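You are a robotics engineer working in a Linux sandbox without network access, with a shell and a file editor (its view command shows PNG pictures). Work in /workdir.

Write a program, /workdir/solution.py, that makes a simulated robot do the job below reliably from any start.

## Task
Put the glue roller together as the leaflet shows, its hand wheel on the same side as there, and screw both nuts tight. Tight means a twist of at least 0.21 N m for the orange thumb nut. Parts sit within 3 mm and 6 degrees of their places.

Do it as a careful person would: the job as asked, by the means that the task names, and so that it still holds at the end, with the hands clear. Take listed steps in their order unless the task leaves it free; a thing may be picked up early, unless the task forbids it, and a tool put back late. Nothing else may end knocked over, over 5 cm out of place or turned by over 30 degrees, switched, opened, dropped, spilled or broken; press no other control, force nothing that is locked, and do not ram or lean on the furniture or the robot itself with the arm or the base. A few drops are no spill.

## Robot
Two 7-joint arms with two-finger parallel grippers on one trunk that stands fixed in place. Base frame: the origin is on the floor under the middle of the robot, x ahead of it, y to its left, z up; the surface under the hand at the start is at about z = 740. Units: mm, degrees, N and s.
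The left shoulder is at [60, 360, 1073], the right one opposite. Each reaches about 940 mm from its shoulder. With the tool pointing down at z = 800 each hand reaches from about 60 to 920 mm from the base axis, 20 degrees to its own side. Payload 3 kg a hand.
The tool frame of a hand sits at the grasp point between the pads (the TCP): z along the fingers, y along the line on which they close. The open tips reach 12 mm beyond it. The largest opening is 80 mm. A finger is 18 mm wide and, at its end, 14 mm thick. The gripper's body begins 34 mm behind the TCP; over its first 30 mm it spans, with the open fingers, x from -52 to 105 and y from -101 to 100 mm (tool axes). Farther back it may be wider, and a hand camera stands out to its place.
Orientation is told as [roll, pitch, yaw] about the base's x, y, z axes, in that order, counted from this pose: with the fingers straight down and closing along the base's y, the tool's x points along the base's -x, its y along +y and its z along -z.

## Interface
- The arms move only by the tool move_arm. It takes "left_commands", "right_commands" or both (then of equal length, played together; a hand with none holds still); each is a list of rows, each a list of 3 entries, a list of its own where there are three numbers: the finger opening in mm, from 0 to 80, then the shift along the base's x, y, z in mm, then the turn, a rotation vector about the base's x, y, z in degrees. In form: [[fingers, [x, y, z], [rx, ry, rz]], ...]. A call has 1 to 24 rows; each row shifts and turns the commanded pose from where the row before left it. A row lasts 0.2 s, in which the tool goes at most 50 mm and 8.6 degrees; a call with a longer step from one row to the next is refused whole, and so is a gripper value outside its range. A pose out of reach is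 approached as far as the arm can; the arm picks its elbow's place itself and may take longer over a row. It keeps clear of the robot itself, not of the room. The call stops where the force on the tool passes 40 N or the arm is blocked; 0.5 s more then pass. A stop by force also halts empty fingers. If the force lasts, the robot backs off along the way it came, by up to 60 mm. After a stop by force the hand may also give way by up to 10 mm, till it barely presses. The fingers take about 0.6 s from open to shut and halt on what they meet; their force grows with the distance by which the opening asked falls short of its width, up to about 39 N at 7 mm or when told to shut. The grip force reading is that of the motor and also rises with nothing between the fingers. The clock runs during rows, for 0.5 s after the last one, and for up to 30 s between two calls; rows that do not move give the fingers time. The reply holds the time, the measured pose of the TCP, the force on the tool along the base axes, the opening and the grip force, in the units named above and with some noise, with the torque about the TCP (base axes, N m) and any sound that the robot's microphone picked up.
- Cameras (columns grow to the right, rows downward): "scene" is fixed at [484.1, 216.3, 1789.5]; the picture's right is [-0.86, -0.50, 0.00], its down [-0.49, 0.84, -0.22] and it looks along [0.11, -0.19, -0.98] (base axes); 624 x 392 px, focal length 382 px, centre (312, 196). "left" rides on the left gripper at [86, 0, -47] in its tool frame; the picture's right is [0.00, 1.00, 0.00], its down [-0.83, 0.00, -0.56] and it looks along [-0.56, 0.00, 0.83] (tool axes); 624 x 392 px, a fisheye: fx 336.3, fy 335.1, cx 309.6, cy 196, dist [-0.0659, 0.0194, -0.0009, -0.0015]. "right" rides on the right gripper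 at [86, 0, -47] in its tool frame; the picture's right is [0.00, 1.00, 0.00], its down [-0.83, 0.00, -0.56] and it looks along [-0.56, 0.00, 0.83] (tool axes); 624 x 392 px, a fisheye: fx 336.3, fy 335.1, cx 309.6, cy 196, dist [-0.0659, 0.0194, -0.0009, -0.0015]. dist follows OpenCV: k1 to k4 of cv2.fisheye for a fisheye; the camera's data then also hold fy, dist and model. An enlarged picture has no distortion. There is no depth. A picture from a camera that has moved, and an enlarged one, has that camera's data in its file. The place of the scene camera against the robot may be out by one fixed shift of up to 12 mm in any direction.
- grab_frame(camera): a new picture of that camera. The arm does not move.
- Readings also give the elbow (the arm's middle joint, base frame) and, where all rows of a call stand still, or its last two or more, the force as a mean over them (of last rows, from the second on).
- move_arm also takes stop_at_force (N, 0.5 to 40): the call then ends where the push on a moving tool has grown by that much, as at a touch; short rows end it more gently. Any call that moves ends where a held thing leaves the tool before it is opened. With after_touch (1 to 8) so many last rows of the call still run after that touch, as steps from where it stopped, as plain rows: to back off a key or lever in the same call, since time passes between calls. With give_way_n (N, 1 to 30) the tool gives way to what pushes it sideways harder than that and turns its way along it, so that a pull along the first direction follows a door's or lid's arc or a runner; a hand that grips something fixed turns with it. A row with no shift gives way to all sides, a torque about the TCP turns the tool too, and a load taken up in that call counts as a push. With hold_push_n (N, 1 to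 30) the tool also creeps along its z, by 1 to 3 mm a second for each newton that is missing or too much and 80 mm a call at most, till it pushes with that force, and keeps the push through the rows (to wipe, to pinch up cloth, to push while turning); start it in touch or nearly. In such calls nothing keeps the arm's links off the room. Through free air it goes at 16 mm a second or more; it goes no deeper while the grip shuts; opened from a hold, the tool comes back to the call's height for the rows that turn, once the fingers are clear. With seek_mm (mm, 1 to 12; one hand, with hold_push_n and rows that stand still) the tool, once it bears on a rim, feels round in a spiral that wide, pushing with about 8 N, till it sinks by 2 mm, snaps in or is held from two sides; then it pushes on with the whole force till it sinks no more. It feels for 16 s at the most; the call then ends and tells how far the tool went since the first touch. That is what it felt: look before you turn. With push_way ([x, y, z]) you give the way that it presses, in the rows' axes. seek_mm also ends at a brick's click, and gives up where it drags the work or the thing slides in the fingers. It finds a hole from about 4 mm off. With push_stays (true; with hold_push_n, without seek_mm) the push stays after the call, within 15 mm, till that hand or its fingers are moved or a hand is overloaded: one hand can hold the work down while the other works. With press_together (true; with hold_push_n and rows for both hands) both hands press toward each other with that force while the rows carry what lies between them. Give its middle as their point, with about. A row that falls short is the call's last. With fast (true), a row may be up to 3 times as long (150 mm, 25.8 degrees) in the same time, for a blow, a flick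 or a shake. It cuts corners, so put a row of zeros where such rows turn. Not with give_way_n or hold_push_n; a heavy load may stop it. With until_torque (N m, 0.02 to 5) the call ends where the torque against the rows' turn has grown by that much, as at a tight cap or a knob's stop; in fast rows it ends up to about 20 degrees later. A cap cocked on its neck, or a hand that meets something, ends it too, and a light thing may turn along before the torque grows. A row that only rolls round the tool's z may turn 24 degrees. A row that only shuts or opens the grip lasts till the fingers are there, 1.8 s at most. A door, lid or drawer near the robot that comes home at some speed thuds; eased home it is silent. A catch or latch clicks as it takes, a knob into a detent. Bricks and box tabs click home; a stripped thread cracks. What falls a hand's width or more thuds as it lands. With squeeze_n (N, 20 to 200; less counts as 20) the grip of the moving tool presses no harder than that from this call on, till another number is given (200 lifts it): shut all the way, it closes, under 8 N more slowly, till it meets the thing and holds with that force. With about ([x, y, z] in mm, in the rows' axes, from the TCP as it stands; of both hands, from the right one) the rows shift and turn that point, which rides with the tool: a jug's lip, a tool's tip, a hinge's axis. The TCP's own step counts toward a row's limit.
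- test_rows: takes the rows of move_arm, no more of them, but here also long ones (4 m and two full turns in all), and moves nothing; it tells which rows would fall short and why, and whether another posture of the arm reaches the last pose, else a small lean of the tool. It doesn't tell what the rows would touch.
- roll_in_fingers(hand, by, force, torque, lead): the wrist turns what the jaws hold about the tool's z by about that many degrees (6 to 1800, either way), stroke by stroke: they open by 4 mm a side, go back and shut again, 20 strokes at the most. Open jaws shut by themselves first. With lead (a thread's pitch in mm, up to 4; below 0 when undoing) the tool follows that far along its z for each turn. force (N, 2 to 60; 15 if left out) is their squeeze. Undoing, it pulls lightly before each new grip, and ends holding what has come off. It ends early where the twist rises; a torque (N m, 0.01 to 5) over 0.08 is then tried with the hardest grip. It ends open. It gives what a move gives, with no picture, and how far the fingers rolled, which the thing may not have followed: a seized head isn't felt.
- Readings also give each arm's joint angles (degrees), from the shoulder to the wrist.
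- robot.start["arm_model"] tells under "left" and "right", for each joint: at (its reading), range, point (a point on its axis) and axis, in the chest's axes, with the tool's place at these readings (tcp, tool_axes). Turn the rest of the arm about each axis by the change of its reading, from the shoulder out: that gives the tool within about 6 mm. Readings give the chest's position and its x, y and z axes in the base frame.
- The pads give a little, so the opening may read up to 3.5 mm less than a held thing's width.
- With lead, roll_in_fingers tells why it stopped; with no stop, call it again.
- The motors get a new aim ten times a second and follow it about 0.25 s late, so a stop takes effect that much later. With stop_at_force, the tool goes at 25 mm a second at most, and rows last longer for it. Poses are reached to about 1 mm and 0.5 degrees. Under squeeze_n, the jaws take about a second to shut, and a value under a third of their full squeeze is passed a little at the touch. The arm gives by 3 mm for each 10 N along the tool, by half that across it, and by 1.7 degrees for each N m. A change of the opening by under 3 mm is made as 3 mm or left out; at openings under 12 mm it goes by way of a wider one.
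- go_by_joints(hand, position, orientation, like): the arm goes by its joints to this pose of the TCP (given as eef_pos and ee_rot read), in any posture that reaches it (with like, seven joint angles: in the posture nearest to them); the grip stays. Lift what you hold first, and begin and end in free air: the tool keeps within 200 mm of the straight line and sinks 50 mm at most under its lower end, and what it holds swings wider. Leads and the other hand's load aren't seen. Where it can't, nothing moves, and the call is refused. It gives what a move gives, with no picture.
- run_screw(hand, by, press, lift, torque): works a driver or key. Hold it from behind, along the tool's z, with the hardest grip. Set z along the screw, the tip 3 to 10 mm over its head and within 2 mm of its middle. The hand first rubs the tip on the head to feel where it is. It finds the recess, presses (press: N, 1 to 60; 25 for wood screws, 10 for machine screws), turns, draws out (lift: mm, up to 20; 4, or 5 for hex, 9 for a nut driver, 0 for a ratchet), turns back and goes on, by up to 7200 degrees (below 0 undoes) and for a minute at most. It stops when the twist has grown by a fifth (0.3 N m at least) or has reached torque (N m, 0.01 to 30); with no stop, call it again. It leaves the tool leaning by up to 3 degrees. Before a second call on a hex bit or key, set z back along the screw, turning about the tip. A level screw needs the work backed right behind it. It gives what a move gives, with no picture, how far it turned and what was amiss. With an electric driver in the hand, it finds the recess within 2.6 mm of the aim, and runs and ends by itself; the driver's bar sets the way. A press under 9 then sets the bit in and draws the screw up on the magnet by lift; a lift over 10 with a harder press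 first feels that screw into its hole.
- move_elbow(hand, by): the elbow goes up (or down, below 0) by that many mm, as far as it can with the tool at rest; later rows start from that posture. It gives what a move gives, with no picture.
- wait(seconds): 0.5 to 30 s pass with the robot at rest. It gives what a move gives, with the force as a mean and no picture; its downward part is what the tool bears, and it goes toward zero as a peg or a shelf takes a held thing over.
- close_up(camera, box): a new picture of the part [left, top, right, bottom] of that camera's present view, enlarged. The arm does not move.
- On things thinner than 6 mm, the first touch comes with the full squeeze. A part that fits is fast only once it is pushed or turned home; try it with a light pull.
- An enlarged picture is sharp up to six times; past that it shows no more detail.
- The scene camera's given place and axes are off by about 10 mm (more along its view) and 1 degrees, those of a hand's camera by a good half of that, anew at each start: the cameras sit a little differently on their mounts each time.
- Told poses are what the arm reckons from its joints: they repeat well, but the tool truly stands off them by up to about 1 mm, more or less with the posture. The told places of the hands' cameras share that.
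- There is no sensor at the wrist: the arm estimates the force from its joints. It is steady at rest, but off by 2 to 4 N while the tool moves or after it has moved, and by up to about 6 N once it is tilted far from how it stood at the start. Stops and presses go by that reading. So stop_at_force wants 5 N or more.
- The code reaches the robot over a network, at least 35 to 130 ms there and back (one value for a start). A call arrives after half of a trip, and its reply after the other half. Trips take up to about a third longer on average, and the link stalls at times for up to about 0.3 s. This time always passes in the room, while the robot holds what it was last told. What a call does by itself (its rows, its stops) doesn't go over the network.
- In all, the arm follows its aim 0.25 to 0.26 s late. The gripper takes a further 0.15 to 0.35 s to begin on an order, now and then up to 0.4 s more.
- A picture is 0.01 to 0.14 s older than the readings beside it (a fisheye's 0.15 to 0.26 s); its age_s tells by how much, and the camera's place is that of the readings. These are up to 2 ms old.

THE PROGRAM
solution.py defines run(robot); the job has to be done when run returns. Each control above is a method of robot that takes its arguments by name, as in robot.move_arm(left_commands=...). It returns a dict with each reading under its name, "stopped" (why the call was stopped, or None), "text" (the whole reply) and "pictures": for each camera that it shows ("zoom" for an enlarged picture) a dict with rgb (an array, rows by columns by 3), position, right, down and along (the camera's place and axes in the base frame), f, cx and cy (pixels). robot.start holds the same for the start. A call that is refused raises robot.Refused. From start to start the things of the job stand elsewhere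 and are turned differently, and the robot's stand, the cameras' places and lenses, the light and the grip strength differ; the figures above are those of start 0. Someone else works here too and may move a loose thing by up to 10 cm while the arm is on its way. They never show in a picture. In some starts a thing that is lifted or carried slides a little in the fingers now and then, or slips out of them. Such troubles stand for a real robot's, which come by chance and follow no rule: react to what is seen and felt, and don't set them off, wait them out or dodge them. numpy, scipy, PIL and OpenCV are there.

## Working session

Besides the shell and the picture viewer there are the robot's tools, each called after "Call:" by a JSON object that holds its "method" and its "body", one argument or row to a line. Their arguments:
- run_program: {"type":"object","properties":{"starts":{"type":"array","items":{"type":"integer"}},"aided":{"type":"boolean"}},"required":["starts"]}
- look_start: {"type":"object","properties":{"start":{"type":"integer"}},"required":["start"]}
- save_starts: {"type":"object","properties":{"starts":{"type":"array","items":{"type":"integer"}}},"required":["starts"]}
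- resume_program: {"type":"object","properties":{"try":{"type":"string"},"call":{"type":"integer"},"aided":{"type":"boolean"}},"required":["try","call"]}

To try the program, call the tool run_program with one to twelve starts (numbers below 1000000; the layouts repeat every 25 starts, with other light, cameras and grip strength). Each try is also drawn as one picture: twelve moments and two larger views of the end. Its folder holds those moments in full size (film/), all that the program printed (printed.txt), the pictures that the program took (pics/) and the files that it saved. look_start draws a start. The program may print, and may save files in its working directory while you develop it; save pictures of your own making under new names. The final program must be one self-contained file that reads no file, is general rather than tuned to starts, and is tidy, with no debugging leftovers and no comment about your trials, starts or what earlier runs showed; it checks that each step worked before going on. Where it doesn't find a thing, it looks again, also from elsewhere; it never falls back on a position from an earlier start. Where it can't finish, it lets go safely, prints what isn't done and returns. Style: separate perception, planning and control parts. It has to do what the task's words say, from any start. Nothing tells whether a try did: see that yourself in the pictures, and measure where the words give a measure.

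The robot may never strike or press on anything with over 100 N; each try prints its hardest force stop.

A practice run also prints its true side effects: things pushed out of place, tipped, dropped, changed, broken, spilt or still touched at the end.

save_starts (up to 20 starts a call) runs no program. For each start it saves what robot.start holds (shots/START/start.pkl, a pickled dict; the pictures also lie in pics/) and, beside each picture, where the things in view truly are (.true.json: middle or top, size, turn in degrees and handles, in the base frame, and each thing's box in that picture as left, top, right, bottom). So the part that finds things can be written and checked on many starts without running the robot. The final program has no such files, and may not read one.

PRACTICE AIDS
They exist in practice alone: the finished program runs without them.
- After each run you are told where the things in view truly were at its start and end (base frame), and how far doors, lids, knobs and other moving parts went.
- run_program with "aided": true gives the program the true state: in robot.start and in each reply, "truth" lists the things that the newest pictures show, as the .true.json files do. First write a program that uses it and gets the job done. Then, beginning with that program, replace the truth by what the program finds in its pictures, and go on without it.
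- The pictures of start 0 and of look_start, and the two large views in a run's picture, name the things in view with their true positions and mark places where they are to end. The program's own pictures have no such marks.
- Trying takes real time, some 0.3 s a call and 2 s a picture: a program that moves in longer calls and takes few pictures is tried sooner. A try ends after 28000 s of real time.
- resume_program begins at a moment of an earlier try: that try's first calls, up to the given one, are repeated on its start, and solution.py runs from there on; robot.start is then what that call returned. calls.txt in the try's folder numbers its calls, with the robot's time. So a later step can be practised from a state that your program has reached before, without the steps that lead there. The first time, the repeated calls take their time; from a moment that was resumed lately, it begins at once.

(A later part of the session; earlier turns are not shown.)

```bash
cd /workdir && cat src/60_handling.py hooks.py quick.py ex_job.py offline.py res.py
```

```text
# ======================================================================================
# Handling: taking a part, lining it up by sight, putting it in or down
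# ======================================================================================
LINED_UP, LEAST_SLIP = 0.45, 0.6
TOUCH, SLIDING = 6.0, 14.0
THREAD_PITCH, THREAD_LENGTH = 1.0, STUD_TOP - POST_TOP - 8
SNUG, TIGHT = 0.3, 0.42


class Handler:
    def __init__(self, bench):
        self.bench = bench

    def take(self, thing, arm, grasp, stance):
        """Check from just above that the thing still lies there, and grip it."""
        bench, kind, thing.pose = self.bench, thing.kind, stance.rest
        arm.set_fingers(stance.opening)
        bench.travel(arm, backed_off(stance.tool, HOVER))
        picture = arm.photograph(thing.centre, kind.shape.radius + 20)
        match = best_fit(kind, [thing.pose], picture, ON_TABLE if kind.stands else NEARLY, bench.others(thing),
                         (1.5, 4))
        tool = stance.tool
        if match.seen > 0.2:
            if match.score < GOOD_SCORE:
                raise Setback(f"the {kind.name} is not where it was")
            place = on_table(match.pose) if kind.stands else Obstacles(bench.others(thing)).rested(kind, match.pose)
            tool, thing.pose = place @ inverse(thing.pose) @ tool, place
        arm.aim = picture.tool
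        if not (arm.feel_to(backed_off(tool, 25)) and arm.feel_to(backed_off(tool, 4)) and arm.feel_to(tool, 1.5, 7)):
            if difference(arm.tool, tool)[0] > 2.5:
                arm.feel_to(backed_off(arm.aim, HOVER))
                raise Setback(f"the fingers met something on their way to the {kind.name}")
            arm.follow([backed_off(arm.tool, 0.8)])
        arm.set_fingers(0)
        arm.load, arm.grasp = thing, Grasp(inverse(thing.pose) @ arm.tool, grasp.width)
        if not arm.holds():
            self.let_go(arm, stance.opening)
            raise Setback(f"the fingers did not close on the {kind.name}")

    def pick_up(self, thing, transfer):
        arm = transfer.arm
        self.take(thing, arm, transfer.grasp, transfer.take)
        start = arm.tool
        try:
            if not (arm.follow([shift(z=6) @ arm.aim], 2) and arm.follow([shift(z=HOVER - 6) @ arm.aim], 10)):
                raise Setback(f"the {thing.kind.name} did not come up")
            self.see_load(arm, arm.photograph(apply(arm.tool, 15 * EZ), thing.kind.shape.radius + 25))
        except Setback:
            if arm.gap > 2:
                arm.feel_to(start, 4, TOUCH)
                self.let_go(arm, min(arm.gap + 8, transfer.take.opening))
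            raise

    def see_load(self, arm, picture, least_slip=0.0):
        """Note how the part sits between the pads, where it may have slid or swung."""
        thing, blockers = arm.load, self.bench.others()
        if not arm.holds():
            raise Setback(f"the {thing.kind.name} has left the fingers")
        spread = np.r_[2.0, 2.0, 2.0, np.where(np.abs(arm.grasp.tool[:3, 1]) > 0.7, 3.0, 0.25)]
        in_hand = inverse(arm.grasp.squared().tool)
        match = best_fit(thing.kind, [picture.tool @ in_hand], picture, spread, blockers)
        if match.score < SURE_SCORE - 0.08:
            slips = itertools.product((0, -5, 5), (0, 5, 10), (0, -10, 10, -22, 22))
            starts = [picture.tool @ shift(x, 0, z) @ turn(EY, angle) @ in_hand for x, z, angle in slips]
            match = best_fit(thing.kind, [match.pose] + starts, picture, spread, blockers, (2.0,))
        if match.score < GOOD_SCORE:
            raise Setback(f"the {thing.kind.name} is not in the fingers as it should be")
        thing.pose = picture.tool @ inverse(arm.grasp.tool)
        if picture.apparent_move(thing.solids.corners, thing.pose, match.pose) > least_slip:
            thing.pose, arm.grasp = match.pose, Grasp(inverse(match.pose) @ picture.tool, arm.grasp.width)

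    def misfit(self, arm, wanted):
        """The move that would bring the held part to the wanted pose in the frame."""
        picture = arm.photograph(apply(arm.tool, 25 * EZ), 75)
        self.see_load(arm, picture, LEAST_SLIP)
        return self.bench.see_frame(picture, [arm.load]) @ wanted @ inverse(arm.load.pose)

    def line_up(self, arm, step):
        """Bring the held part over its seat, correcting by sight; give the stance and the way left to go."""
        bench, thing, planned = self.bench, arm.load, None
        for count in range(7):
            if planned is None or max(difference(planned.tool, arm.grasp.tool) / np.array([1.5, 3])) > 1:
                planned, stance = arm.grasp, plan_leaving(arm, arm.grasp, seat_site(step, bench.frame, bench.others()))
                if stance is None:
                    raise Setback(f"the {thing.kind.name} can't go in as it is held")
                entry = inverse(bench.frame.pose) @ shift(z=step.entry) @ stance.rest
                bench.travel(arm, raised(shift(z=step.entry) @ stance.rest @ planned.tool, arm.bodies()))
                move = self.misfit(arm, entry)
                continue
            goal = move @ arm.aim
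            if not arm.follow([shift(z=max(arm.aim[2, 3] - goal[2, 3], 0)) @ goal], 5) or not arm.feel_to(goal):
                raise Setback(f"the {thing.kind.name} met something above its place")
            move = self.misfit(arm, entry)
            corners = apply(thing.pose, thing.solids.corners)
            lower = corners[corners[:, 2] < corners[:, 2].min() + 8]
            miss = np.abs(apply(move, lower) - lower)[:, :2].max() / (1 + thing.kind.shape.radius // 40)
            if miss < LINED_UP + 0.06 * count:
                return stance, thing.pose[2, 3] - (move @ thing.pose)[2, 3] + step.entry - stance.fall
        raise Setback(f"the {thing.kind.name} could not be lined up")

    def lower(self, arm, depth, beyond, force=TOUCH):
        """Sink by that much and a little more, slowly at both ends; give how much of the depth is left."""
        start, level, end = arm.aim, arm.tool[2, 3], depth + beyond
        in_slot = max(force, SLIDING) if depth > 30 else force
        for until, step, limit in ((min(end, 7), 1.0, force), (depth - 3, 4.0, in_slot), (end, 1.0, in_slot)):
            if start[2, 3] - until < arm.aim[2, 3] - 0.2 and not arm.feel_to(shift(z=-until) @ start, step, limit):
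                break
        return depth - (level - arm.tool[2, 3])

    def let_go(self, arm, opening):
        arm.set_fingers(opening)
        arm.load = None
        if not arm.feel_to(backed_off(arm.aim, HOVER)):
            raise Setback("the fingers caught on their way out")

    def put_in(self, arm, step):
        """Lower the held part onto its seat; where it sticks, draw it back and line it up anew."""
        thing = arm.load
        for force in TOUCH + np.arange(1, 10, 2.5):
            stance, depth = self.line_up(arm, step)
            start = arm.tool
            left = self.lower(arm, depth, 0.0 if stance.fall else 1.5 + 0.3 * thing.kind.weight, force)
            if not arm.holds():
                raise Setback(f"the {thing.kind.name} has left the fingers")
            if left < 1.7:
                self.let_go(arm, stance.opening)
                thing.pose = stance.rest
                return
            arm.feel_to(start, 3, 20)
        raise Setback(f"the {thing.kind.name} sticks on its way in")

    def set_on_stud(self, arm, step):
        _, depth = self.line_up(arm, step)
        if np.linalg.norm(arm.grasp.tool[:2, 3]) > 1.5:
            raise Setback("the thumb nut is not in the middle of the fingers")
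        if abs(self.lower(arm, depth, 0.0) - THREAD_LENGTH + 0.5) > 1.8 or not arm.holds():
            raise Setback("the thumb nut did not come to rest on its stud")

    def screw_down(self, arm, thing, step):
        """Turn a nut that stands on its stud, between the fingers, till it is down on the bar and tight."""
        by = 450.0
        for _ in range(8):
            arm.screw(by=by, lead=THREAD_PITCH, torque=SNUG)
            arm.load, snug = None, bool(arm.stopped)
            height = self.centre_on_nut(arm, thing, step)
            if snug and height < 1.3:
                arm.screw(by=40, lead=THREAD_PITCH, torque=TIGHT)
                return self.let_go(arm, arm.opening)
            by = min(360 * max(height + 0.7, 0.5) / THREAD_PITCH, 1800)
        raise Setback("the thumb nut does not get tight")

    def centre_on_nut(self, arm, thing, step):
        """Bring the open fingers squarely round a nut on its stud; give its height over the bar."""
        picture = arm.photograph(apply(arm.tool, 20 * EZ), 65)
        seat = self.bench.see_frame(picture) @ step.seat
        starts = [shift(z=height) @ seat @ turn(EZ, angle) for height in (0, 3, 6) for angle in (0, 10, 20)]
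        match = best_fit(NUT, starts, picture, NEARLY, self.bench.others(thing), (1.5,))
        x, y, height = apply(inverse(seat), match.pose[:3, 3])
        if match.score < GOOD_SCORE or np.hypot(x, y) > 2.5:
            thing.step = None
            raise Setback("the thumb nut is not on its stud")
        thing.pose, thing.step, arm.aim = match.pose, step, picture.tool
        level = align(picture.tool[:3, 2], -EZ) @ picture.tool
        arm.follow([pose(apply(seat, (0, 0, height + arm.grasp.tool[2, 3])), level[:3, :3])], 3)
        return height

    def put_down(self, arm, sites):
        """Set the held part down on the first of these sites that allows it."""
        thing = arm.load
        stance = next(filter(None, (plan_leaving(arm, arm.grasp, site) for site in sites)), None)
        if stance is None:
            raise Setback(f"there is no room to put the {thing.kind.name} down")
        self.bench.travel(arm, shift(z=15) @ stance.tool)
        self.lower(arm, 15.0, 0.0 if stance.fall else 1.5 + 0.3 * thing.kind.weight)
        thing.pose = stance.rest
        self.let_go(arm, stance.opening)

    def drag(self, arm, grasp, stance, poses):
        frame = self.bench.frame
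        self.take(frame, arm, grasp, stance)
        arm.load, start = None, arm.aim
        way = [pose(start[:3, 3] - (poses[0] @ grasp.tool)[:3, 3]) @ place @ grasp.tool for place in poses[1:]]
        arm.follow(way, 5.0, stop_at_force=32)
        self.bench.set_frame(arm.tool @ inverse(arm.grasp.tool))
        self.let_go(arm, stance.opening)
        self.bench.measure_frame(arm, 3)
# ---- development hooks (never in the final file)
import pickle as _pickle, time as _time, sys as _sys, traceback as _tb
np.set_printoptions(precision=1, suppress=True, linewidth=200)
_LOG = dict(pictures=[], events=[], truth={})
_T0 = _time.time()
if __name__ != 'lib': _sys.stdout = open('log.txt', 'w', buffering=1)
_STATE = dict(calls=0, time=0.0)
def _show(T): return f'{T[:3,3]} {Rotation.from_matrix(T[:3,:3]).as_euler("xyz",degrees=True)}'
def _say(*a): print(f'[{_STATE["calls"]} {_STATE["time"]:.0f}s r{_time.time()-_T0:.0f}]', *a, flush=True)
class _Spy:
    def __init__(s, robot):
        s._r = robot; s.start = robot.start; s.Refused = robot.Refused; s._note(robot.start)
        s.start = dict(s.start); s.start['pictures'] = dict(s.start.get('pictures') or {})
        for side in ('left', 'right'): s.start['pictures'].setdefault(side, dict(f=1, cx=0, cy=0, position=[0, 0, 0], right=[1, 0, 0], down=[0, 1, 0], along=[0, 0, 1]))
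    def _note(s, r):
        for t in r.get('truth', []) or []:
            _LOG['truth'][(t['name'], tuple(t['centre']))] = (_STATE['calls'], t)
    def __getattr__(s, n):
        f = getattr(s._r, n)
        def g(**k):
            r = f(**k); _STATE['calls'] += 1; _STATE['time'] = r.get('time', _STATE['time']); s._note(r)
            if n == 'go_by_joints': _say('UNWIND')
            if r.get('stopped'): _say('STOPPED', n, r['stopped'][:150].replace('the force on the tool changed by as much as was asked; the commanded pose now lies on the row', 'touch|').split('|')[0])
            for l in r['text'].split('\n'):
                if n == 'move_elbow' or 'joints allow' in l or not l.strip() or l[:30] in (r.get('stopped') or ''): continue
                if ': ' not in l[:26] and n != 'close_up' or 'sound' in l or 'reach' in l: _say('   TEXT', l[:400])
            return r
        return g
_photograph = Arm.photograph
def _photo(self, point, radius):
    p = _photograph(self, point, radius); p.number = len(_LOG['pictures'])
    _LOG['pictures'].append(dict(call=_STATE['calls'], side=self.side, told=p.told, tool=p.tool, gap=self.gap, focal=p.focal, middle=p.middle,
        point=np.array(point), radius=radius, correction=self.camera.correction.copy(), certainty=self.camera.certainty.copy(), aim=self.aim, read=self.tool, mount=self.camera.mount, cast=self.camera.cast))
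    return p
Arm.photograph = _photo
_fit, _search, _calibrate = fit, search, calibrate
_DEPTH = [0]
def _record(what, kind, m, pictures, **k):
    _LOG['events'].append(dict(what=what, kind=kind.name, pose=m.pose.copy(), score=m.score, seen=m.seen, tint=m.tint, pictures=[p.number for p in pictures], **k))
    _say(f'  {what} {kind.name} p{[p.number for p in pictures]} {m.score:.2f} seen {m.seen:.2f} tint {m.tint:.2f} {_show(m.pose)}', k.get('note', ''))
def fit(kind, start, pictures, *a, **k):
    m = _fit(kind, start, pictures, *a, **k)
    if not _DEPTH[0]:
        d = inverse(start) @ m.pose
        _record('fit', kind, m, pictures, start=start.copy(), note=f'moved {d[:3,3]} {rotation_vector(d)}')
    return m
def search(kind, seeds, pictures, *a, **k):
    _DEPTH[0] += 1
    try: m = _search(kind, seeds, pictures, *a, **k)
    finally: _DEPTH[0] -= 1
    _record('search', kind, m, pictures, seeds=np.array(seeds))
    return m
_best_fit = best_fit
def best_fit(kind, starts, picture, *a, **k):
    _DEPTH[0] += 1
    try: m = _best_fit(kind, starts, picture, *a, **k)
    finally: _DEPTH[0] -= 1
    d = inverse(starts[0]) @ m.pose
    _record('best', kind, m, [picture], start=starts[0].copy(), note=f'n{len(starts)} moved {d[:3,3]} {rotation_vector(d)}')
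    return m
def calibrate(pictures, *a):
    m = _calibrate(pictures, *a); c = pictures[0].camera; sd = np.sqrt(np.diag(np.linalg.inv(c.certainty)))
    _say('calibrated', c.correction[:3, 3], rotation_vector(c.correction), 'sd', sd[:3], np.degrees(sd[3:]), 'cast', 100 * c.cast)
    return m
_patches_in = Bench.patches_in
def _pi(self, tiles):
    r = _patches_in(self, tiles); pictures = [t.pictures[0] for t in tiles]
    _LOG['events'].append(dict(what='patches', pictures=[p.number for p in pictures], things=[(t.kind.name, t.pose.copy()) for t in self.others()]))
    _say('patches', ' | '.join(f'{p.colour} {p.centre[0]:.0f},{p.centre[1]:.0f} a{p.area:.0f}' for p in r))
    return r
Bench.patches_in = _pi
def _dump(bench):
    _LOG['things'] = [(t.kind.name, t.pose, STEPS.index(t.step) if t.step else None) for t in bench.things]
    _LOG['cameras'] = {a.side: (a.camera.correction, a.camera.certainty, a.camera.mount) for a in bench.arms}
    _pickle.dump(_LOG, open('log.pkl', 'wb'))
_STATES = {}
def _state(bench, name):
    _STATES[name] = dict(call=_STATE['calls'], things=[(t.kind.name, t.pose.copy(), STEPS.index(t.step) if t.step else None) for t in bench.things],
        arms={a.side: dict(camera=dict(a.camera.__dict__), aim=a.aim, opening=a.opening, load=bench.things.index(a.load) if a.load else None,
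              grasp=a.grasp and (a.grasp.tool, a.grasp.width)) for a in bench.arms})
    _LOG['states'] = _STATES; _LOG.setdefault('first', _STATES[name]['things']); _say('STATE', name); _dump(bench)
def _restore(bench, blob):
    import base64
    s = _pickle.loads(base64.b64decode(blob)); kinds = {k.name: k for k in (FRAME, LEAFLET, *BOARDS, *PARTS)}
    bench.things = [Thing(kinds[n], T, STEPS[k] if k is not None else None) for n, T, k in s['things']]; _STATE['calls'] = s['call']
    for a in bench.arms:
        d = s['arms'][a.side]; a.camera.__dict__.update(d['camera']); a.aim, a.opening = (d['aim'], d['opening']) if d['aim'] is not None else (a.aim, a.opening)
        a.load = bench.things[d['load']] if d['load'] is not None else None; a.grasp = d['grasp'] and Grasp(*d['grasp'])
def _wrap(cls, name, before=None, after=None):
    f = getattr(cls, name)
    def g(*a, **k):
        if before: _say(name, before(*a, **k))
        r = f(*a, **k)
        try:
            if after: _say(name, '->', after(r, *a, **k))
        except Exception as e: _say('hook', name, e)
        return r
    setattr(cls, name, g)
def _lean(T): return f'{angle_between(T[:3,2],-EZ):.0f}'
_wrap(Handler, 'take', lambda s, t, arm, g, st: f'{t.kind.name} {t.centre} {arm.side} w{g.width:.0f} tcp{g.tool[:3,3]} lean {_lean(st.tool)} open {st.opening:.0f} cost {g.cost:.1f}+{st.cost:.1f}',
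      lambda r, s, t, arm, g, st: f'gap {arm.gap} F{arm.force} M{arm.moment} tcp{arm.grasp.tool[:3,3]}')
_wrap(Handler, 'pick_up', None, lambda r, s, t, p: f'gap {p.arm.gap} F{p.arm.force} M{p.arm.moment} tcp{p.arm.grasp.tool[:3,3]} {rotation_vector(p.arm.grasp.tool @ DOWN)} x{t.pose[:3,0]}')
_wrap(Handler, 'line_up', None, lambda r, s, arm, step: f'{step.kind.name} lean {_lean(r[0].tool)} fall {r[0].fall:.1f} open {r[0].opening:.0f} cost {r[0].cost:.1f} depth {r[1]:.1f}')
_wrap(Handler, 'put_down', lambda s, arm, st: arm.load.kind.name, lambda r, s, arm, st: f'{arm.tool[:3,3]}')
_wrap(Handler, 'misfit', None, lambda m, s, arm, *a: f'{apply(m, arm.load.centre) - arm.load.centre} {rotation_vector(m)}')
_wrap(Handler, 'lower', None, lambda r, s, arm, d, *a: f'{d:.1f} left {r:.1f} F{arm.force}')
_wrap(Handler, 'drag', lambda s, arm, g, st, poses: f'{flat(poses[0])} to {flat(poses[-1])}', lambda r, s, *a: f'{flat(s.bench.frame.pose)}')
_wrap(Handler, 'centre_on_nut', None, lambda r, *a: f'{r:.1f}')
_wrap(Arm, 'screw', None, lambda r, s, **k: f"{k['by']:.0f} {k['torque']} " + ' '.join(l for l in s.report.split('\n') if l.startswith(('fingers rolled', 'strokes'))) + f' F{s.force}')
_wrap(Bench, 'inspect', None, lambda r, s, arm, t, step: f'{t.kind.name} {r}')
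_send = Arm._send
def _snd(self, rows, **o):
    r = _send(self, rows, **o)
    with open('moves.txt', 'a') as f:
        print(_STATE['calls'], self.side[0], len(rows), np.sum([x[1] for x in rows], 0).round(1), np.sum([x[2] for x in rows], 0).round(1), 'open', round(rows[-1][0]), o, '| at', self.tool[:3, 3], 'lag', (self.tool[:3, 3] - self.aim[:3, 3]).round(1),
              rotation_vector(self.tool @ inverse(self.aim)).round(1), 'F', self.force, 'M', self.moment, 'gap', self.gap, 'q', self.joints.round().astype(int), (self.stopped or '')[:20], file=f)
    return r
Arm._send = _snd
def _quick(self, arm, thing, step):
    for _ in range(3):
        arm.screw(by=450, lead=THREAD_PITCH, torque=SNUG); arm.load = None
        if self.centre_on_nut(arm, thing, step) < 5.9: break
    self.let_go(arm, arm.opening)
Handler.screw_down = _quick
def run(robot):
    job = Job(_Spy(robot)); bench = job.bench
    try:
        if '_BLOB' in globals(): _restore(bench, _BLOB)
        else: job.persist(bench.survey, 3)
        _state(bench, 'surveyed')
        if not any(t.step for t in bench.things): job.persist(job.bring_frame_near, 8)
        _state(bench, 'dragged')
        for k, step in enumerate(STEPS):
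            if not any(t.step is step for t in bench.things):
                job.persist(partial(job.advance, step), 10 if '_BLOB' not in globals() else 6)
                _state(bench, f'step{k}')
            job.steps_left.remove(step)
    except Exception:
        _tb.print_exc(file=_sys.stdout, limit=-3)
    try: job.withdraw()
    except Exception: _tb.print_exc(file=_sys.stdout, limit=-3)
    _dump(bench)
    _say('left', len(job.steps_left))
from dev import *
import warnings;warnings.simplefilter("ignore")
class Fake:
    def __init__(s,n): s.start=pickle.load(open(f'/workdir/shots/{n%25}/start.pkl','rb'))
def bench_of(name):
    r=Run(name);b=Bench(Fake(r.start));b.things=[Thing(KINDS[n],T) for n,T,k in r.log.get('first',r.log['things'])]
    if name=='010_start5': b.things=[t for t in b.things if not (t.kind is BAR and np.linalg.norm(t.centre[:2]-(845,-179))<40)]
    for t in b.things:
        if t.kind is TROUGH and t.pose[2,2]<0: t.pose=t.pose@shift(z=29.7)@turn(EX,180)
    for t in b.all_of(*PARTS): t.pose=Obstacles(b.others(t)).rested(t.kind,t.pose)
    return b
def gs(t):
    g=t.grasp;ang=angle_between(g.tool[:3,2],-EZ)
    return f'{t.arm.side[0]} cost {t.cost:.1f} (g{g.cost:.1f} t{t.take.cost:.1f} l{t.leave.cost:.1f}) w{g.width:.0f} ang {ang:.0f} tcp {g.tool[:3,3].round(0)} lean {angle_between(t.take.tool[:3,2],-EZ):.0f}/{angle_between(t.leave.tool[:3,2],-EZ):.0f} open {t.take.opening-g.width:.0f}/{t.leave.opening-g.width:.0f} fall {t.leave.fall:.0f}'
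def play(b,verbose=True):
    say=print if verbose else lambda *a:None
    left,right=b.arms;out=[]
    for _ in range(5):
        t0=time.time();d=Dragging(b.frame,b.others(b.frame),right,left);s=flat(b.frame.pose)
        say('frame',s,'short',d.shortfall(s).round(),'awk',d.awkwardness(s).round(),'margin',d.margin(s).round())
        p=d.plan()
        if not p: break
        say('  pull',p[0].side,p[1].tool[:3,3],len(p[3])*10-10,f'{time.time()-t0:.1f}s');b.set_frame(p[3][-1]);out.append(f'pull{len(p[3])*10-10}')
    out.append(f'short {d.shortfall(s):.0f} awk {d.awkwardness(s):.0f}')
    for step in STEPS:
        for leg in range(4):
            t0=time.time();loose=[t for t in b.all_of(step.kind) if not t.step]
            plans=[(plan_transfer(b.arms,step.kind,lying_site(t,b.others(t)),seat_site(step,b.frame,b.others(t))),t) for t in loose]
            plans=[p for p in plans if p[0]]
            if plans:
                p,t=min(plans,key=lambda p:p[0].cost);say(step.kind.name[:8],t.centre.round(),gs(p),f'{time.time()-t0:.1f}s');t.step=step;t.pose=p.leave.rest
                if p.cost>9: out.append(f'{step.kind.name[:4]} {p.cost:.0f}')
                break
            t=loose[0];p=next(filter(None,(plan_transfer(b.arms,step.kind,lying_site(t,b.others(t)),site) for site in resting_sites(t,b.others(t),b.nearest_arm(t.centre).kinematics.shoulder))),None)
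            if not p: say('!!! NO PLAN',step.kind.name,show(t.pose));out.append('NO '+step.kind.name);t.step=step;t.pose=b.frame.pose@step.seat;break
            say(' stage',step.kind.name[:8],t.centre.round(),gs(p),show(p.leave.rest),f'{time.time()-t0:.1f}s');t.pose=p.leave.rest;out.append('stage '+step.kind.name[:5])
    return out
if __name__=='__main__':
    print({k.name:len(grasps_of(k)) for k in KINDS.values() if k.grips})
    for a in sys.argv[1:]: print(a,play(bench_of(a),len(sys.argv)<4))
"""res.py RUN STATE files...: build with that state embedded. STATE 'end:CALL[:k]' takes the last dump, with step k done"""
import sys,pickle,base64,glob,subprocess
d=sorted(glob.glob(f'/workdir/runs/{sys.argv[1]}*'))[-1];log=pickle.load(open(d+'/log.pkl','rb'))
if sys.argv[2].startswith('end'):
    from lib import *
    a=sys.argv[2].split(':');s=list(log['states'].values())[-1];s['call']=int(a[1]);T=s['things']=list(log['things'])
    for v in s['arms'].values(): v['aim']=None
    for k in map(int,a[2:]):
        seat=[t[1] for t in T if t[0]=='frame'][0]@STEPS[k].seat
        i=min((i for i,t in enumerate(T) if t[0]==STEPS[k].kind.name),key=lambda i:difference(T[i][1],seat)[0]);T[i]=(T[i][0],seat,k)
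else: s=log['states'][sys.argv[2]]
open('/workdir/tmp/blob.py','w').write(f'_BLOB = {base64.b64encode(pickle.dumps(s))!r}\n')
subprocess.run(['python3','build.py','hooks.py','tmp/blob.py']+sys.argv[3:]);print(d,'call',s['call'])
```

```bash
cd /workdir && cat src/20_perception.py
```

```text
# ======================================================================================
# Perception: colour patches say where to look, fitted edges say what lies there and how
# ======================================================================================
PICTURE_SIZE = np.array([624, 392])
HOUSING = 35.0
# Each colour is a polygon over log(red / green) and log(green / blue).
COLOURS = {"orange": [(0.40, 0.30), (0.46, 0.62), (0.8, 1.6), (1.6, 1.6), (0.9, 0.42)],
           "gold": [(0.08, 0.60), (0.42, 0.64), (0.8, 1.6), (0.8, 3), (0.0, 3)],
           "blue": [(-0.08, -0.22), (-0.22, -0.1), (-1.2, -0.3), (-1.2, -1.5), (-0.08, -1.5)],
           "green": [(-0.22, 0.27), (-0.2, 1.2), (-1.5, 1.2), (-1.2, 0.36)],
           "red": [(0.27, -0.2), (0.30, 0.13), (0.6, 0.30), (1.4, 0.5), (1.4, -0.2)],
           "grey": [(-0.12, -0.25), (-0.07, 0.02), (0.0, 0.15), (0.06, 0.16), (0.10, 0.08), (0.08, -0.25)],
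           "white": [(-0.04, -0.02), (-0.04, 0.15), (0.04, 0.26), (0.13, 0.24), (0.17, 0.16), (0.13, -0.02)]}
FRAME_RED = np.array([0.49, 0.13])
ON_TABLE = np.array([20, 20, 0.4, 0.12, 0.12, 10])
LOOSE = np.array([10, 10, 10, 20, 20, 20])
NEARLY = np.array([3, 3, 3, 3, 3, 3])
GOOD_SCORE, SURE_SCORE = 0.45, 0.63
PICTURE_SLACK = np.array([0.4, 0.4, 0.4, 0.05, 0.05, 0.05])


def certainty(spread):
    """Inverse variances for spreads in mm and degrees."""
    return np.diag(np.r_[spread[:3], np.radians(spread[3:])] ** -2.0)


def as_step(transform):
    return np.r_[transform[:3, 3], np.radians(rotation_vector(transform))]


def told_pose(shot):
    axes = np.array([shot["right"], shot["down"], shot["along"]]).T
    return pose(shot["position"], Rotation.from_matrix(axes).as_matrix())


class Camera:
    """A hand camera: its lens, its told place on the hand, the correction found for that, and its colour cast."""

    def __init__(self, shot, tool):
        self.focal = np.array([shot["f"], shot.get("fy", shot["f"])])
        self.middle = np.array([shot["cx"], shot["cy"]])
        self.distortion = shot.get("dist")
        self.correction, self.cast = np.eye(4), np.zeros(2)
        self.certainty = certainty(np.array([5, 5, 8, 0.7, 0.7, 0.7]))
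        self.mount, self.readings = inverse(tool) @ told_pose(shot), 1

    def note(self, shot, tool):
        self.readings += 1
        self.mount = blend(self.mount, inverse(tool) @ told_pose(shot), 1 / self.readings)

    def pixels(self, points):
        """Where points, given in the camera's frame, fall in its whole picture."""
        off_axis = np.arctan2(np.linalg.norm(points[..., :2], axis=-1), points[..., 2])[..., None]
        if self.distortion is None:
            spread = np.tan(np.minimum(off_axis, 1.4))
        else:
            powers = np.minimum(off_axis, 1.3) ** (2 * np.arange(1, 5))
            spread = off_axis * (1 + powers @ np.asarray(self.distortion)[:, None])
        return self.middle + self.focal * spread * unit(points[..., :2])


class Picture:
    """An enlarged picture, free of distortion, with the hand as it stood in it."""

    def __init__(self, shot, camera, hand):
        self.rgb, self.focal, self.middle = shot["rgb"], shot["f"], np.array([shot["cx"], shot["cy"]])
        self.told, self.camera, self.hand = told_pose(shot), camera, hand
        self.tool = self.told @ inverse(camera.mount)
        self._gradients = {}

    @property
    def pose(self):
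        return self.told @ self.camera.correction

    @property
    def eye(self):
        return self.pose[:3, 3]

    def project(self, points):
        seen = apply(inverse(self.pose), points)
        return self.focal * seen[..., :2] / np.maximum(seen[..., 2:], 1) + self.middle

    def apparent_move(self, points, a, b):
        """How far across the sight these points of a thing move at most, between two of its poses."""
        before, after = apply(a, points), apply(b, points)
        return float(np.linalg.norm(np.cross(after - before, unit(before - self.eye)), axis=1).max())

    def rays(self, pixels):
        flat = (np.asarray(pixels, float) - self.middle) / self.focal
        return np.concatenate([flat, np.ones_like(flat[..., :1])], -1) @ self.pose[:3, :3].T

    def on_level(self, pixels, height):
        rays = self.rays(pixels)
        return self.eye + rays * (height - self.eye[2]) / np.minimum(rays[..., 2:], -0.05)

    def shows(self, points, blockers=()):
        """Whether the points lie in the picture and clear of the hand and the blockers."""
        pixels = self.project(points)
        clear = ((pixels > 3) & (pixels < np.array(self.rgb.shape[1::-1]) - 4)).all(1)
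        for solids, place in [(self.hand, self.tool)] + [(thing.solids, thing.pose) for thing in blockers]:
            back, index = inverse(place), np.flatnonzero(clear)
            if len(index):
                eye, local = apply(back, self.eye), apply(back, points[index])
                beyond_housing = HOUSING * (solids is self.hand) * unit(local.mean(0) - eye)
                clear[index] = ~solids.hides(local, eye + beyond_housing)
        return clear

    def gradients(self, level):
        if level not in self._gradients:
            image = 100 * np.log(self.rgb.astype(np.float32) + 30)
            for _ in range(level):
                image = cv2.pyrDown(image)
            image = cv2.GaussianBlur(image, (0, 0), 0.6 if level else 1.0)
            self._gradients[level] = [cv2.Sobel(image, -1, *way, scale=1 / 8) for way in ((1, 0), (0, 1))]
        return self._gradients[level]

    def match(self, pixels, normals, reach):
        """For each pixel: how far along its normal the likeliest edge lies, and how good that is."""
        level = int(np.clip(np.ceil(np.log2(reach / 3.5)), 0, 3))
        scale = 2 ** level
        steps = np.arange(-int(2.5 * reach / scale) - 2, int(2.5 * reach / scale) + 3)
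        probes = (pixels[:, None] / scale + steps[:, None] * normals[:, None]).astype(np.float32)
        dx, dy = (cv2.remap(image, probes, None, cv2.INTER_LINEAR) for image in self.gradients(level))
        nx, ny = normals.astype(np.float32).T[..., None, None]
        across, along = (np.sqrt(np.einsum("ijk,ijk->ij", part, part))
                         for part in (dx * nx + dy * ny, dy * nx - dx * ny))
        inner = across[:, 1:-1]
        strength = np.maximum(inner - 1.5 * along[:, 1:-1], 0)
        strength *= (inner >= across[:, :-2]) & (inner > across[:, 2:])
        quality = strength ** 2 / (strength ** 2 + 9) * (0.72 + 0.1 * np.log1p(strength))
        quality *= np.exp(-0.5 * (steps[1:-1] * scale / reach) ** 2)
        rows, best = np.arange(len(pixels)), quality.argmax(1)
        before, peak, after = (across[rows, best + k] for k in range(3))
        between = np.clip(0.5 * (after - before) / np.maximum(2 * peak - before - after, 1e-6), -0.5, 0.5)
        return (steps[best + 1] + between) * scale, quality[rows, best]

    @cached_property
    def edges(self):
        """Both ends of a short stroke through each edge pixel."""
        dx, dy = self.gradients(1)
        rows, columns = np.nonzero(cv2.Canny((16 * dx).astype(np.int16), (16 * dy).astype(np.int16),
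                                             28, 52, L2gradient=True))
        dx, dy = dx[rows, columns], dy[rows, columns]
        strongest = np.arange(len(rows)), (dx ** 2 + dy ** 2).argmax(1)
        pixels = 2.0 * np.c_[columns, rows]
        return pixels, pixels + unit(np.c_[-dy[strongest], dx[strongest]])

    def chroma(self):
        image = np.log(cv2.GaussianBlur(self.rgb.astype(np.float32), (0, 0), 1.3) + 8)
        return image[..., :2] - image[..., 1:]

    @cached_property
    def colours(self):
        """A mask for each colour."""
        cells = np.clip((self.chroma() - self.camera.cast + 2) * 100, 0, 499).astype(int)
        return {name: cv2.fillPoly(np.zeros((500, 500), np.uint8), [np.int32((np.array(corners) + 2) * 100)],
                                   1)[cells[..., 1], cells[..., 0]] for name, corners in COLOURS.items()}

    def tint(self, points, colour):
        """1 where the picture has that colour at a point, else 0."""
        pixels = self.project(points).astype(np.float32).reshape(-1, points.shape[-2], 2)
        return cv2.remap(self.colours[colour], pixels, None, cv2.INTER_NEAREST).reshape(points.shape[:-1])


@dataclass(eq=False)
class Patch:
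    """A stretch of one colour: where it lies and how many square mm it covers."""
    colour: str
    centre: np.ndarray
    area: float
    radius: float
    pictures: list = field(default_factory=list)


def colour_patches(picture, colours, known=(), height=TABLE_TOP + 18):
    """Patches of these colours that neither the hand nor a known thing accounts for."""
    free = np.ones(picture.rgb.shape[:2], np.uint8)
    for solids, place in [(picture.hand, picture.tool)] + [(thing.solids, thing.pose) for thing in known]:
        for body in solids.bodies:
            corners = apply(place, body)
            is_floor = np.ptp(body[:, 0]) > 150 and np.ptp(body[:, 2]) < 12
            if not is_floor and apply(inverse(picture.pose), corners)[:, 2].min() > 15:
                outline = cv2.convexHull(picture.project(corners).astype(np.int32))
                cv2.fillConvexPoly(free, outline, 0)
    free = cv2.erode(free, np.ones((9, 9), np.uint8))
    patches = []
    for colour in colours:
        mask = cv2.morphologyEx(picture.colours[colour] * free, cv2.MORPH_OPEN, np.ones((4, 4), np.uint8))
        mask = cv2.morphologyEx(mask, cv2.MORPH_CLOSE, np.ones((9, 9), np.uint8))
        count, labels, boxes, middles = cv2.connectedComponentsWithStats(mask)
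        for label in range(1, count):
            centre = picture.on_level(middles[label], height)
            scale = apply(inverse(picture.pose), centre)[2] / picture.focal
            area = boxes[label, cv2.CC_STAT_AREA] * scale ** 2
            if area > 120:
                pixels = np.argwhere(labels == label)[::5, ::-1]
                radius = np.linalg.norm(pixels - middles[label], axis=1).max() * scale
                patches.append(Patch(colour, centre, area, radius))
    return patches


@dataclass(eq=False)
class Match:
    """A fitted pose: how well its edges agree, their length and share in view, and how much had the colour."""
    pose: np.ndarray
    score: float
    length: float
    seen: float
    tint: float

    @property
    def evidence(self):
        return (self.score - 0.3) * self.length


def edge_pulls(picture, points, tangents, reach):
    """For edge points in the camera's frame: the way to each one's edge, its distance, weight and quality."""
    depth = np.maximum(points[:, 2:], 10)
    flat = points[:, :2] / depth
    normals = unit(tangents[:, :2] - flat * tangents[:, 2:])[:, ::-1] * (-1, 1)
    scale = picture.focal / depth[:, 0]
    reach = max(1.5, reach * np.median(scale))
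    offsets, quality = picture.match(picture.focal * flat + picture.middle, normals, reach)
    weights = quality / (1 + (1.5 * offsets / reach) ** 2) / (0.3 ** 2 + scale ** -2)
    return np.c_[normals, -(normals * flat).sum(1)], offsets / scale, weights, quality


def fit(kind, start, pictures, spread, reach, blockers=(), calibrate=False):
    """Move a shape from `start` till its edges lie on those of the pictures.

    spread tells how far it may be off (mm and degrees, in its own axes), reach how far edges are sought.
    With calibrate, the camera's place on the hand is corrected as well. From a single picture,
    the pose is the one that this picture shows, whatever the error of the camera's told place."""
    shape, camera = kind.shape, pictures[0].camera
    state = np.zeros((2 + len(pictures), 6))
    priors = [certainty(spread), camera.certainty if calibrate else 1e12 * np.eye(6)]
    for picture in pictures:
        doubt = np.linalg.inv(certainty(PICTURE_SLACK)) + (not calibrate) * np.linalg.inv(picture.camera.certainty)
        priors.append(np.linalg.inv(doubt))
    reaches = np.repeat(np.geomspace(reach, 0.2, 2 + int(2 * np.log(reach / 0.2))), 2)
    place, views = start, []
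    for round_number, reach in enumerate(reaches):
        if round_number in (0, len(reaches) // 2):
            views = [_showing(shape, place, picture, blockers) for picture in pictures]
        normal, target = block_diag(*priors), -block_diag(*priors) @ state.ravel()
        scores = np.zeros(2)
        for k, (picture, (index, points, exactness, _)) in enumerate(zip(pictures, views)):
            if len(index) < 10:
                continue
            view = inverse(picture.pose @ nudge(state[1]) @ nudge(state[2 + k])) @ place
            seen = apply(view, points)
            ways, misses, weights, quality = edge_pulls(picture, seen, shape.tangents[index] @ view[:3, :3].T, reach)
            own = ways @ view[:3, :3]
            rates = np.zeros((len(index), len(state), 6))
            rates[:, 0] = np.c_[own, np.cross(points, own)]
            rates[:, 1] = rates[:, 2 + k] = -np.c_[ways, np.cross(seen, ways)]
            rates = rates.reshape(len(index), -1)
            weights = weights * exactness * shape.weights[index]
            normal += rates.T @ (rates * weights[:, None])
            target += rates.T @ (weights * misses)
            scores += quality @ shape.weights[index], shape.weights[index].sum()
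        steps = np.linalg.solve(normal, target).reshape(-1, 6)
        place = place @ nudge(steps[0])
        state += steps
        state[0] = as_step(inverse(start) @ place)
    if len(pictures) == 1:
        place = pictures[0].pose @ inverse(pictures[0].pose @ nudge(state[2])) @ place
    match = Match(place, scores[0] / max(scores[1], 1) + kind.faint, scores[1],
                  np.mean([view[3] for view in views]), tint_share(kind, place, pictures, blockers))
    if calibrate and match.score > GOOD_SCORE:
        camera.correction = camera.correction @ nudge(state[1])
        camera.certainty = np.linalg.inv(np.linalg.inv(normal)[6:12, 6:12])
    return match


def best_fit(kind, starts, picture, spread, blockers, reaches=(0.8, 3.0)):
    """The best of the fits from several starts, each with a narrow and a wide search for edges."""
    matches = [fit(kind, start, [picture], spread, reach, blockers) for start in starts for reach in reaches]
    longest = max(match.length for match in matches)
    return max(matches, key=lambda match: match.score * min(match.length / max(longest, 1) + 0.3, 1))


def _showing(shape, place, picture, blockers):
    eye = apply(inverse(place), picture.eye)
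    facing = shape.facing(eye)
    index = facing[picture.shows(apply(place, shape.points[facing]), blockers)]
    return (index, *shape.seen_at(index, eye), shape.weights[index].sum() / max(shape.weights[facing].sum(), 1))


def tint_share(kind, place, pictures, blockers=()):
    if not kind.colour:
        return 1.0
    points = apply(place, kind.shape.inner)
    tints = np.concatenate([picture.tint(points, kind.colour)[picture.shows(points, blockers)]
                            for picture in pictures])
    return float(tints.mean()) if len(tints) else 0.0


@lru_cache(maxsize=None)
def ways_to_lie(kind):
    """Poses that cover all the ways in which a thing may lie, its lowest point at height 0."""
    shape = kind.shape
    if kind.stands:
        yaws = range(-134, -45, 4) if kind is LEAFLET else range(0, 360 // len(kind.twins), 6)
        return np.array([turn(EZ, yaw) @ shift(*-shape.centre[:2]) for yaw in yaws])
    if kind.rolls:
        leans, yaw_step = [turn(EY, angle) for angle in range(-24, 25, 6)], 6
    else:
        large = shape.radius > 45
        ups = np.vstack([np.eye(3), -np.eye(3), sphere_points(160 if large else 120)])
        twins = np.array(kind.twins)[:, :3, :3]
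        ups = [up for up in ups if (twins @ up @ (0.1, 0.2, 1)).max() < up @ (0.1, 0.2, 1) + 0.03]
        leans, yaw_step = [align(up, EZ) for up in ups], 10 if large else 15
    poses = np.array([turn(EZ, yaw) @ lean @ pose(-shape.centre) for lean in leans for yaw in range(0, 360, yaw_step)])
    poses[:, 2, 3] -= (poses[:, 2, :3] @ shape.solids.corners.T + poses[:, 2, 3:]).min(1)
    return poses


def _outlines(shape, poses, picture):
    """Points and tangents, in the shape's frame, of the edges that each pose shows."""
    sights = picture.eye - poses[:, :3, :3] @ shape.centre - poses[:, :3, 3]
    index = np.array([shape.outline(sight @ place[:3, :3]) for sight, place in zip(sights, poses)])
    return shape.points[index], shape.tangents[index]


def _placed(poses, points):
    return points @ poses[:, :3, :3].transpose(0, 2, 1) + poses[:, None, :3, 3]


def scan(kind, poses, pictures, cell, half):
    """Slide each pose over a grid on the table; give the best place and its merit for each."""
    shape, width, bins = kind.shape, 2 * half + 1, 8
    height = min(np.mean(poses[:, 2, :3] @ shape.centre + poses[:, 2, 3]), TABLE_TOP + 70)
    merits = np.zeros((len(poses), width, width), np.float32)
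    for picture in pictures:
        eye = picture.eye

        def cast(points):
            share = (height - eye[2]) / np.minimum(points[..., 2:] - eye[2], -60)
            return (eye + (points - eye) * share)[..., :2] / cell

        points, tangents = _outlines(shape, poses, picture)
        spots, inner = cast(_placed(poses, points)), cast(_placed(poses, shape.inner))
        ways = cast(_placed(poses, points + tangents)) - spots
        everywhere = np.concatenate([spots, inner], 1).reshape(-1, 2)
        corner = np.floor(everywhere.min(0)) - half
        size = (np.ceil(everywhere.max(0)) + half + 1 - corner).astype(int)

        here, ahead = (picture.on_level(pixels, height)[:, :2] / cell for pixels in picture.edges)
        slopes = np.arctan2(*(ahead - here).T) * bins / np.pi
        here = np.round(2 * (here - corner)).astype(int)
        inside = ((here >= 0) & (here < 2 * size)).all(1)
        maps = np.zeros((bins + 1, *size), np.float32)
        for k in range(bins):
            far = np.ones(2 * size, np.uint8)
            far[tuple(here[inside & (np.abs(wrap(slopes - k, bins)) < 0.95)].T)] = 0
            maps[k] = np.exp(-cv2.distanceTransform(far, cv2.DIST_L2, 3)[::2, ::2].clip(0, 20) ** 2 / 7)
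        maps[:bins] += 0.5 - 0.5 * maps[:bins].mean(0)
        if kind.colour:
            grid = (np.moveaxis(np.indices(size), 0, -1) + corner) * cell
            maps[bins] = picture.tint(np.dstack([grid, np.full(size, height)]), kind.colour)
        windows = sliding_window_view((maps * 160).astype(np.uint8), (width, width), axis=(1, 2))

        channels = np.round(np.arctan2(ways[..., 0], ways[..., 1]) * bins / np.pi).astype(int) % bins
        channels = np.c_[channels, np.full(inner.shape[:2], bins)]
        cells = np.round(np.concatenate([spots, inner], 1) - corner).astype(int) - half
        for first in range(0, len(poses), 200):
            part = slice(first, first + 200)
            merits[part] += windows[channels[part], cells[part, :, 0], cells[part, :, 1]].sum(1, dtype=np.uint16)
    merits = merits.reshape(len(poses), -1)
    moved = poses.copy()
    moved[:, :2, 3] += (np.c_[np.divmod(merits.argmax(1), width)] - half) * cell
    return moved, merits.max(1)


def settle(kind, poses, pictures, reach):
    """Pull many poses onto the pictures' edges at once; give the better ones, best first."""
    shape = kind.shape
    damping = certainty(ON_TABLE / 4 if kind.stands else LOOSE / 8) + 1e9 * np.diag([0, 0, 0, kind.rolls, 0, 0])
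    if kind.stands:
        damping += 1e9 * np.diag([0, 0, 1, 1, 1, 0])
    for share in (1.3, 0.9, 0.6, 0.4):
        outlines = [_outlines(shape, poses, picture) for picture in pictures]
        for _ in range(3):
            normal, target, merits = np.tile(damping, (len(poses), 1, 1)), 0, 0
            for picture, (points, tangents) in zip(pictures, outlines):
                views = inverse(picture.pose) @ poses
                ways, misses, weights, quality = (part.reshape(*points.shape[:2], -1) for part in edge_pulls(
                    picture, _placed(views, points).reshape(-1, 3),
                    (tangents @ views[:, :3, :3].transpose(0, 2, 1)).reshape(-1, 3), reach * share))
                own = ways @ views[:, :3, :3]
                rates = np.concatenate([own, np.cross(points, own)], -1)
                weighted = (rates * weights).transpose(0, 2, 1)
                normal, target = normal + weighted @ rates, target + weighted @ misses
                merits = merits + quality.mean((1, 2))
            poses = poses @ nudge(np.linalg.solve(normal, target)[..., 0])
        sunken = (poses[:, 2, :3] @ shape.solids.corners.T + poses[:, 2, 3:]).min(1) < TABLE_TOP - 6
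        poses = poses[np.argsort(sunken - merits)[:max(12, len(poses) * 2 // 3)]]
    return poses


def same_pose(kind, a, b, distance, angle):
    """Whether two poses of a thing agree, its symmetry allowed for."""
    if np.linalg.norm(apply(a, kind.shape.centre) - apply(b, kind.shape.centre)) > distance:
        return False
    if kind.rolls:
        return min(angle_between(a[:3, 0], (b @ twin)[:3, 0]) for twin in kind.twins) < angle
    if kind is NUT:
        return angle_between(a[:3, 2], b[:3, 2]) < angle
    return min(difference(a, b @ twin)[1] for twin in kind.twins) < angle


def slid_over(kind, place, seat, eye):
    """One picture tells a small part's distance only roughly: slide it along the sight toward the seat's plumb line."""
    centre, doubt = apply(place, kind.shape.centre), 70 / kind.shape.radius
    sight, off = unit(centre - eye), centre - apply(seat, kind.shape.centre)
    return pose(sight * np.clip(-off[:2] @ sight[:2] / (sight[:2] @ sight[:2] + 0.03), -doubt, doubt)) @ place


def sits_at(kind, place, seat):
    """Whether a part is at its seat, with no corner riding high on something."""
    corners = kind.shape.solids.corners
    return same_pose(kind, place, seat, 2.7, 6) and (apply(place, corners) - apply(seat, corners))[:, 2].max() < 2.6


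def upright(kind, place):
    """Of the poses that look the same, the one whose z points up the most."""
    if kind.rolls:
        return place @ turn(EX, np.degrees(np.arctan2(-place[2, 1], place[2, 2])))
    return max((place @ twin for twin in kind.twins), key=lambda option: round(option[2, 2], 3))


def search(kind, seeds, pictures, span, levels=(0.0,), blockers=(), possible=lambda place: True):
    """The possible pose of a thing that suits the pictures best, within `span` of one of the seeds."""
    cell = 6.0 if kind.stands else 3.0 if kind.shape.radius > 45 else 2.0
    starts = np.concatenate([shift(*seed[:2], TABLE_TOP + level) @ ways_to_lie(kind)
                             for seed in seeds for level in levels])
    poses, merits = scan(kind, starts, pictures, cell, int(span / cell))
    finalists = []
    for place in settle(kind, poses[np.argsort(-merits)[:90]], pictures, cell):
        if len(finalists) < 4 and not any(same_pose(kind, place, other, cell, 8) for other in finalists):
            finalists.append(place)
    matches = [fit(kind, place, pictures, ON_TABLE if kind.stands else LOOSE, cell / 2, blockers)
               for place in finalists]
    best = max(matches, key=lambda match: match.evidence * (1 + possible(match.pose)))
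    best.pose = upright(kind, best.pose)
    return best


def on_table(place):
    return shift(*place[:2, 3], TABLE_TOP) @ turn(EZ, heading(place))


def colour_cast(pictures, frame, blockers):
    """By how much the light and the camera tint things, judged by the frame's red base."""
    points, samples = apply(frame.pose, [(*spot, 10) for spot in grid((-90, -80), (90, 45), 9)]), []
    for picture in pictures:
        columns, rows = picture.project(points[picture.shows(points, [frame, *blockers])]).astype(int).T
        samples.append(picture.chroma()[rows, columns])
    return (np.median(np.vstack(samples), 0) - FRAME_RED) * (0.7, 1.0)


def calibrate(pictures, sightings, blockers):
    """Correct a camera's place on its hand from pictures of the frame, and the pose that each one shows."""
    camera, start = pictures[0].camera, on_table(sightings[0])
    marks = np.array([(x, y, z) for x in SIDES for y, z in ((0, POST_TOP), (-80, 0), (50, 0))])
    seen = [apply(inverse(picture.pose) @ place, marks) for picture, place in zip(pictures, sightings)]
    stiffness = np.linalg.cholesky(camera.certainty).T

    def frame_at(values):
        return start @ shift(*values[6:8]) @ turn(EZ, values[8])

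    def misses(values):
        gaps = [apply(picture.pose @ nudge(values[:6]), points) - apply(frame_at(values), marks)
                for picture, points in zip(pictures, seen)]
        return np.r_[np.ravel(gaps), stiffness @ values[:6]]

    values = least_squares(misses, np.zeros(9), loss="soft_l1", x_scale=[1] * 3 + [0.005] * 3 + [1] * 3).x
    before = camera.correction
    camera.correction = before @ nudge(values[:6])
    match = fit(FRAME, frame_at(values), pictures, ON_TABLE, 1.5, blockers, calibrate=True)
    if match.score <= GOOD_SCORE:
        camera.correction = before
    return match
```

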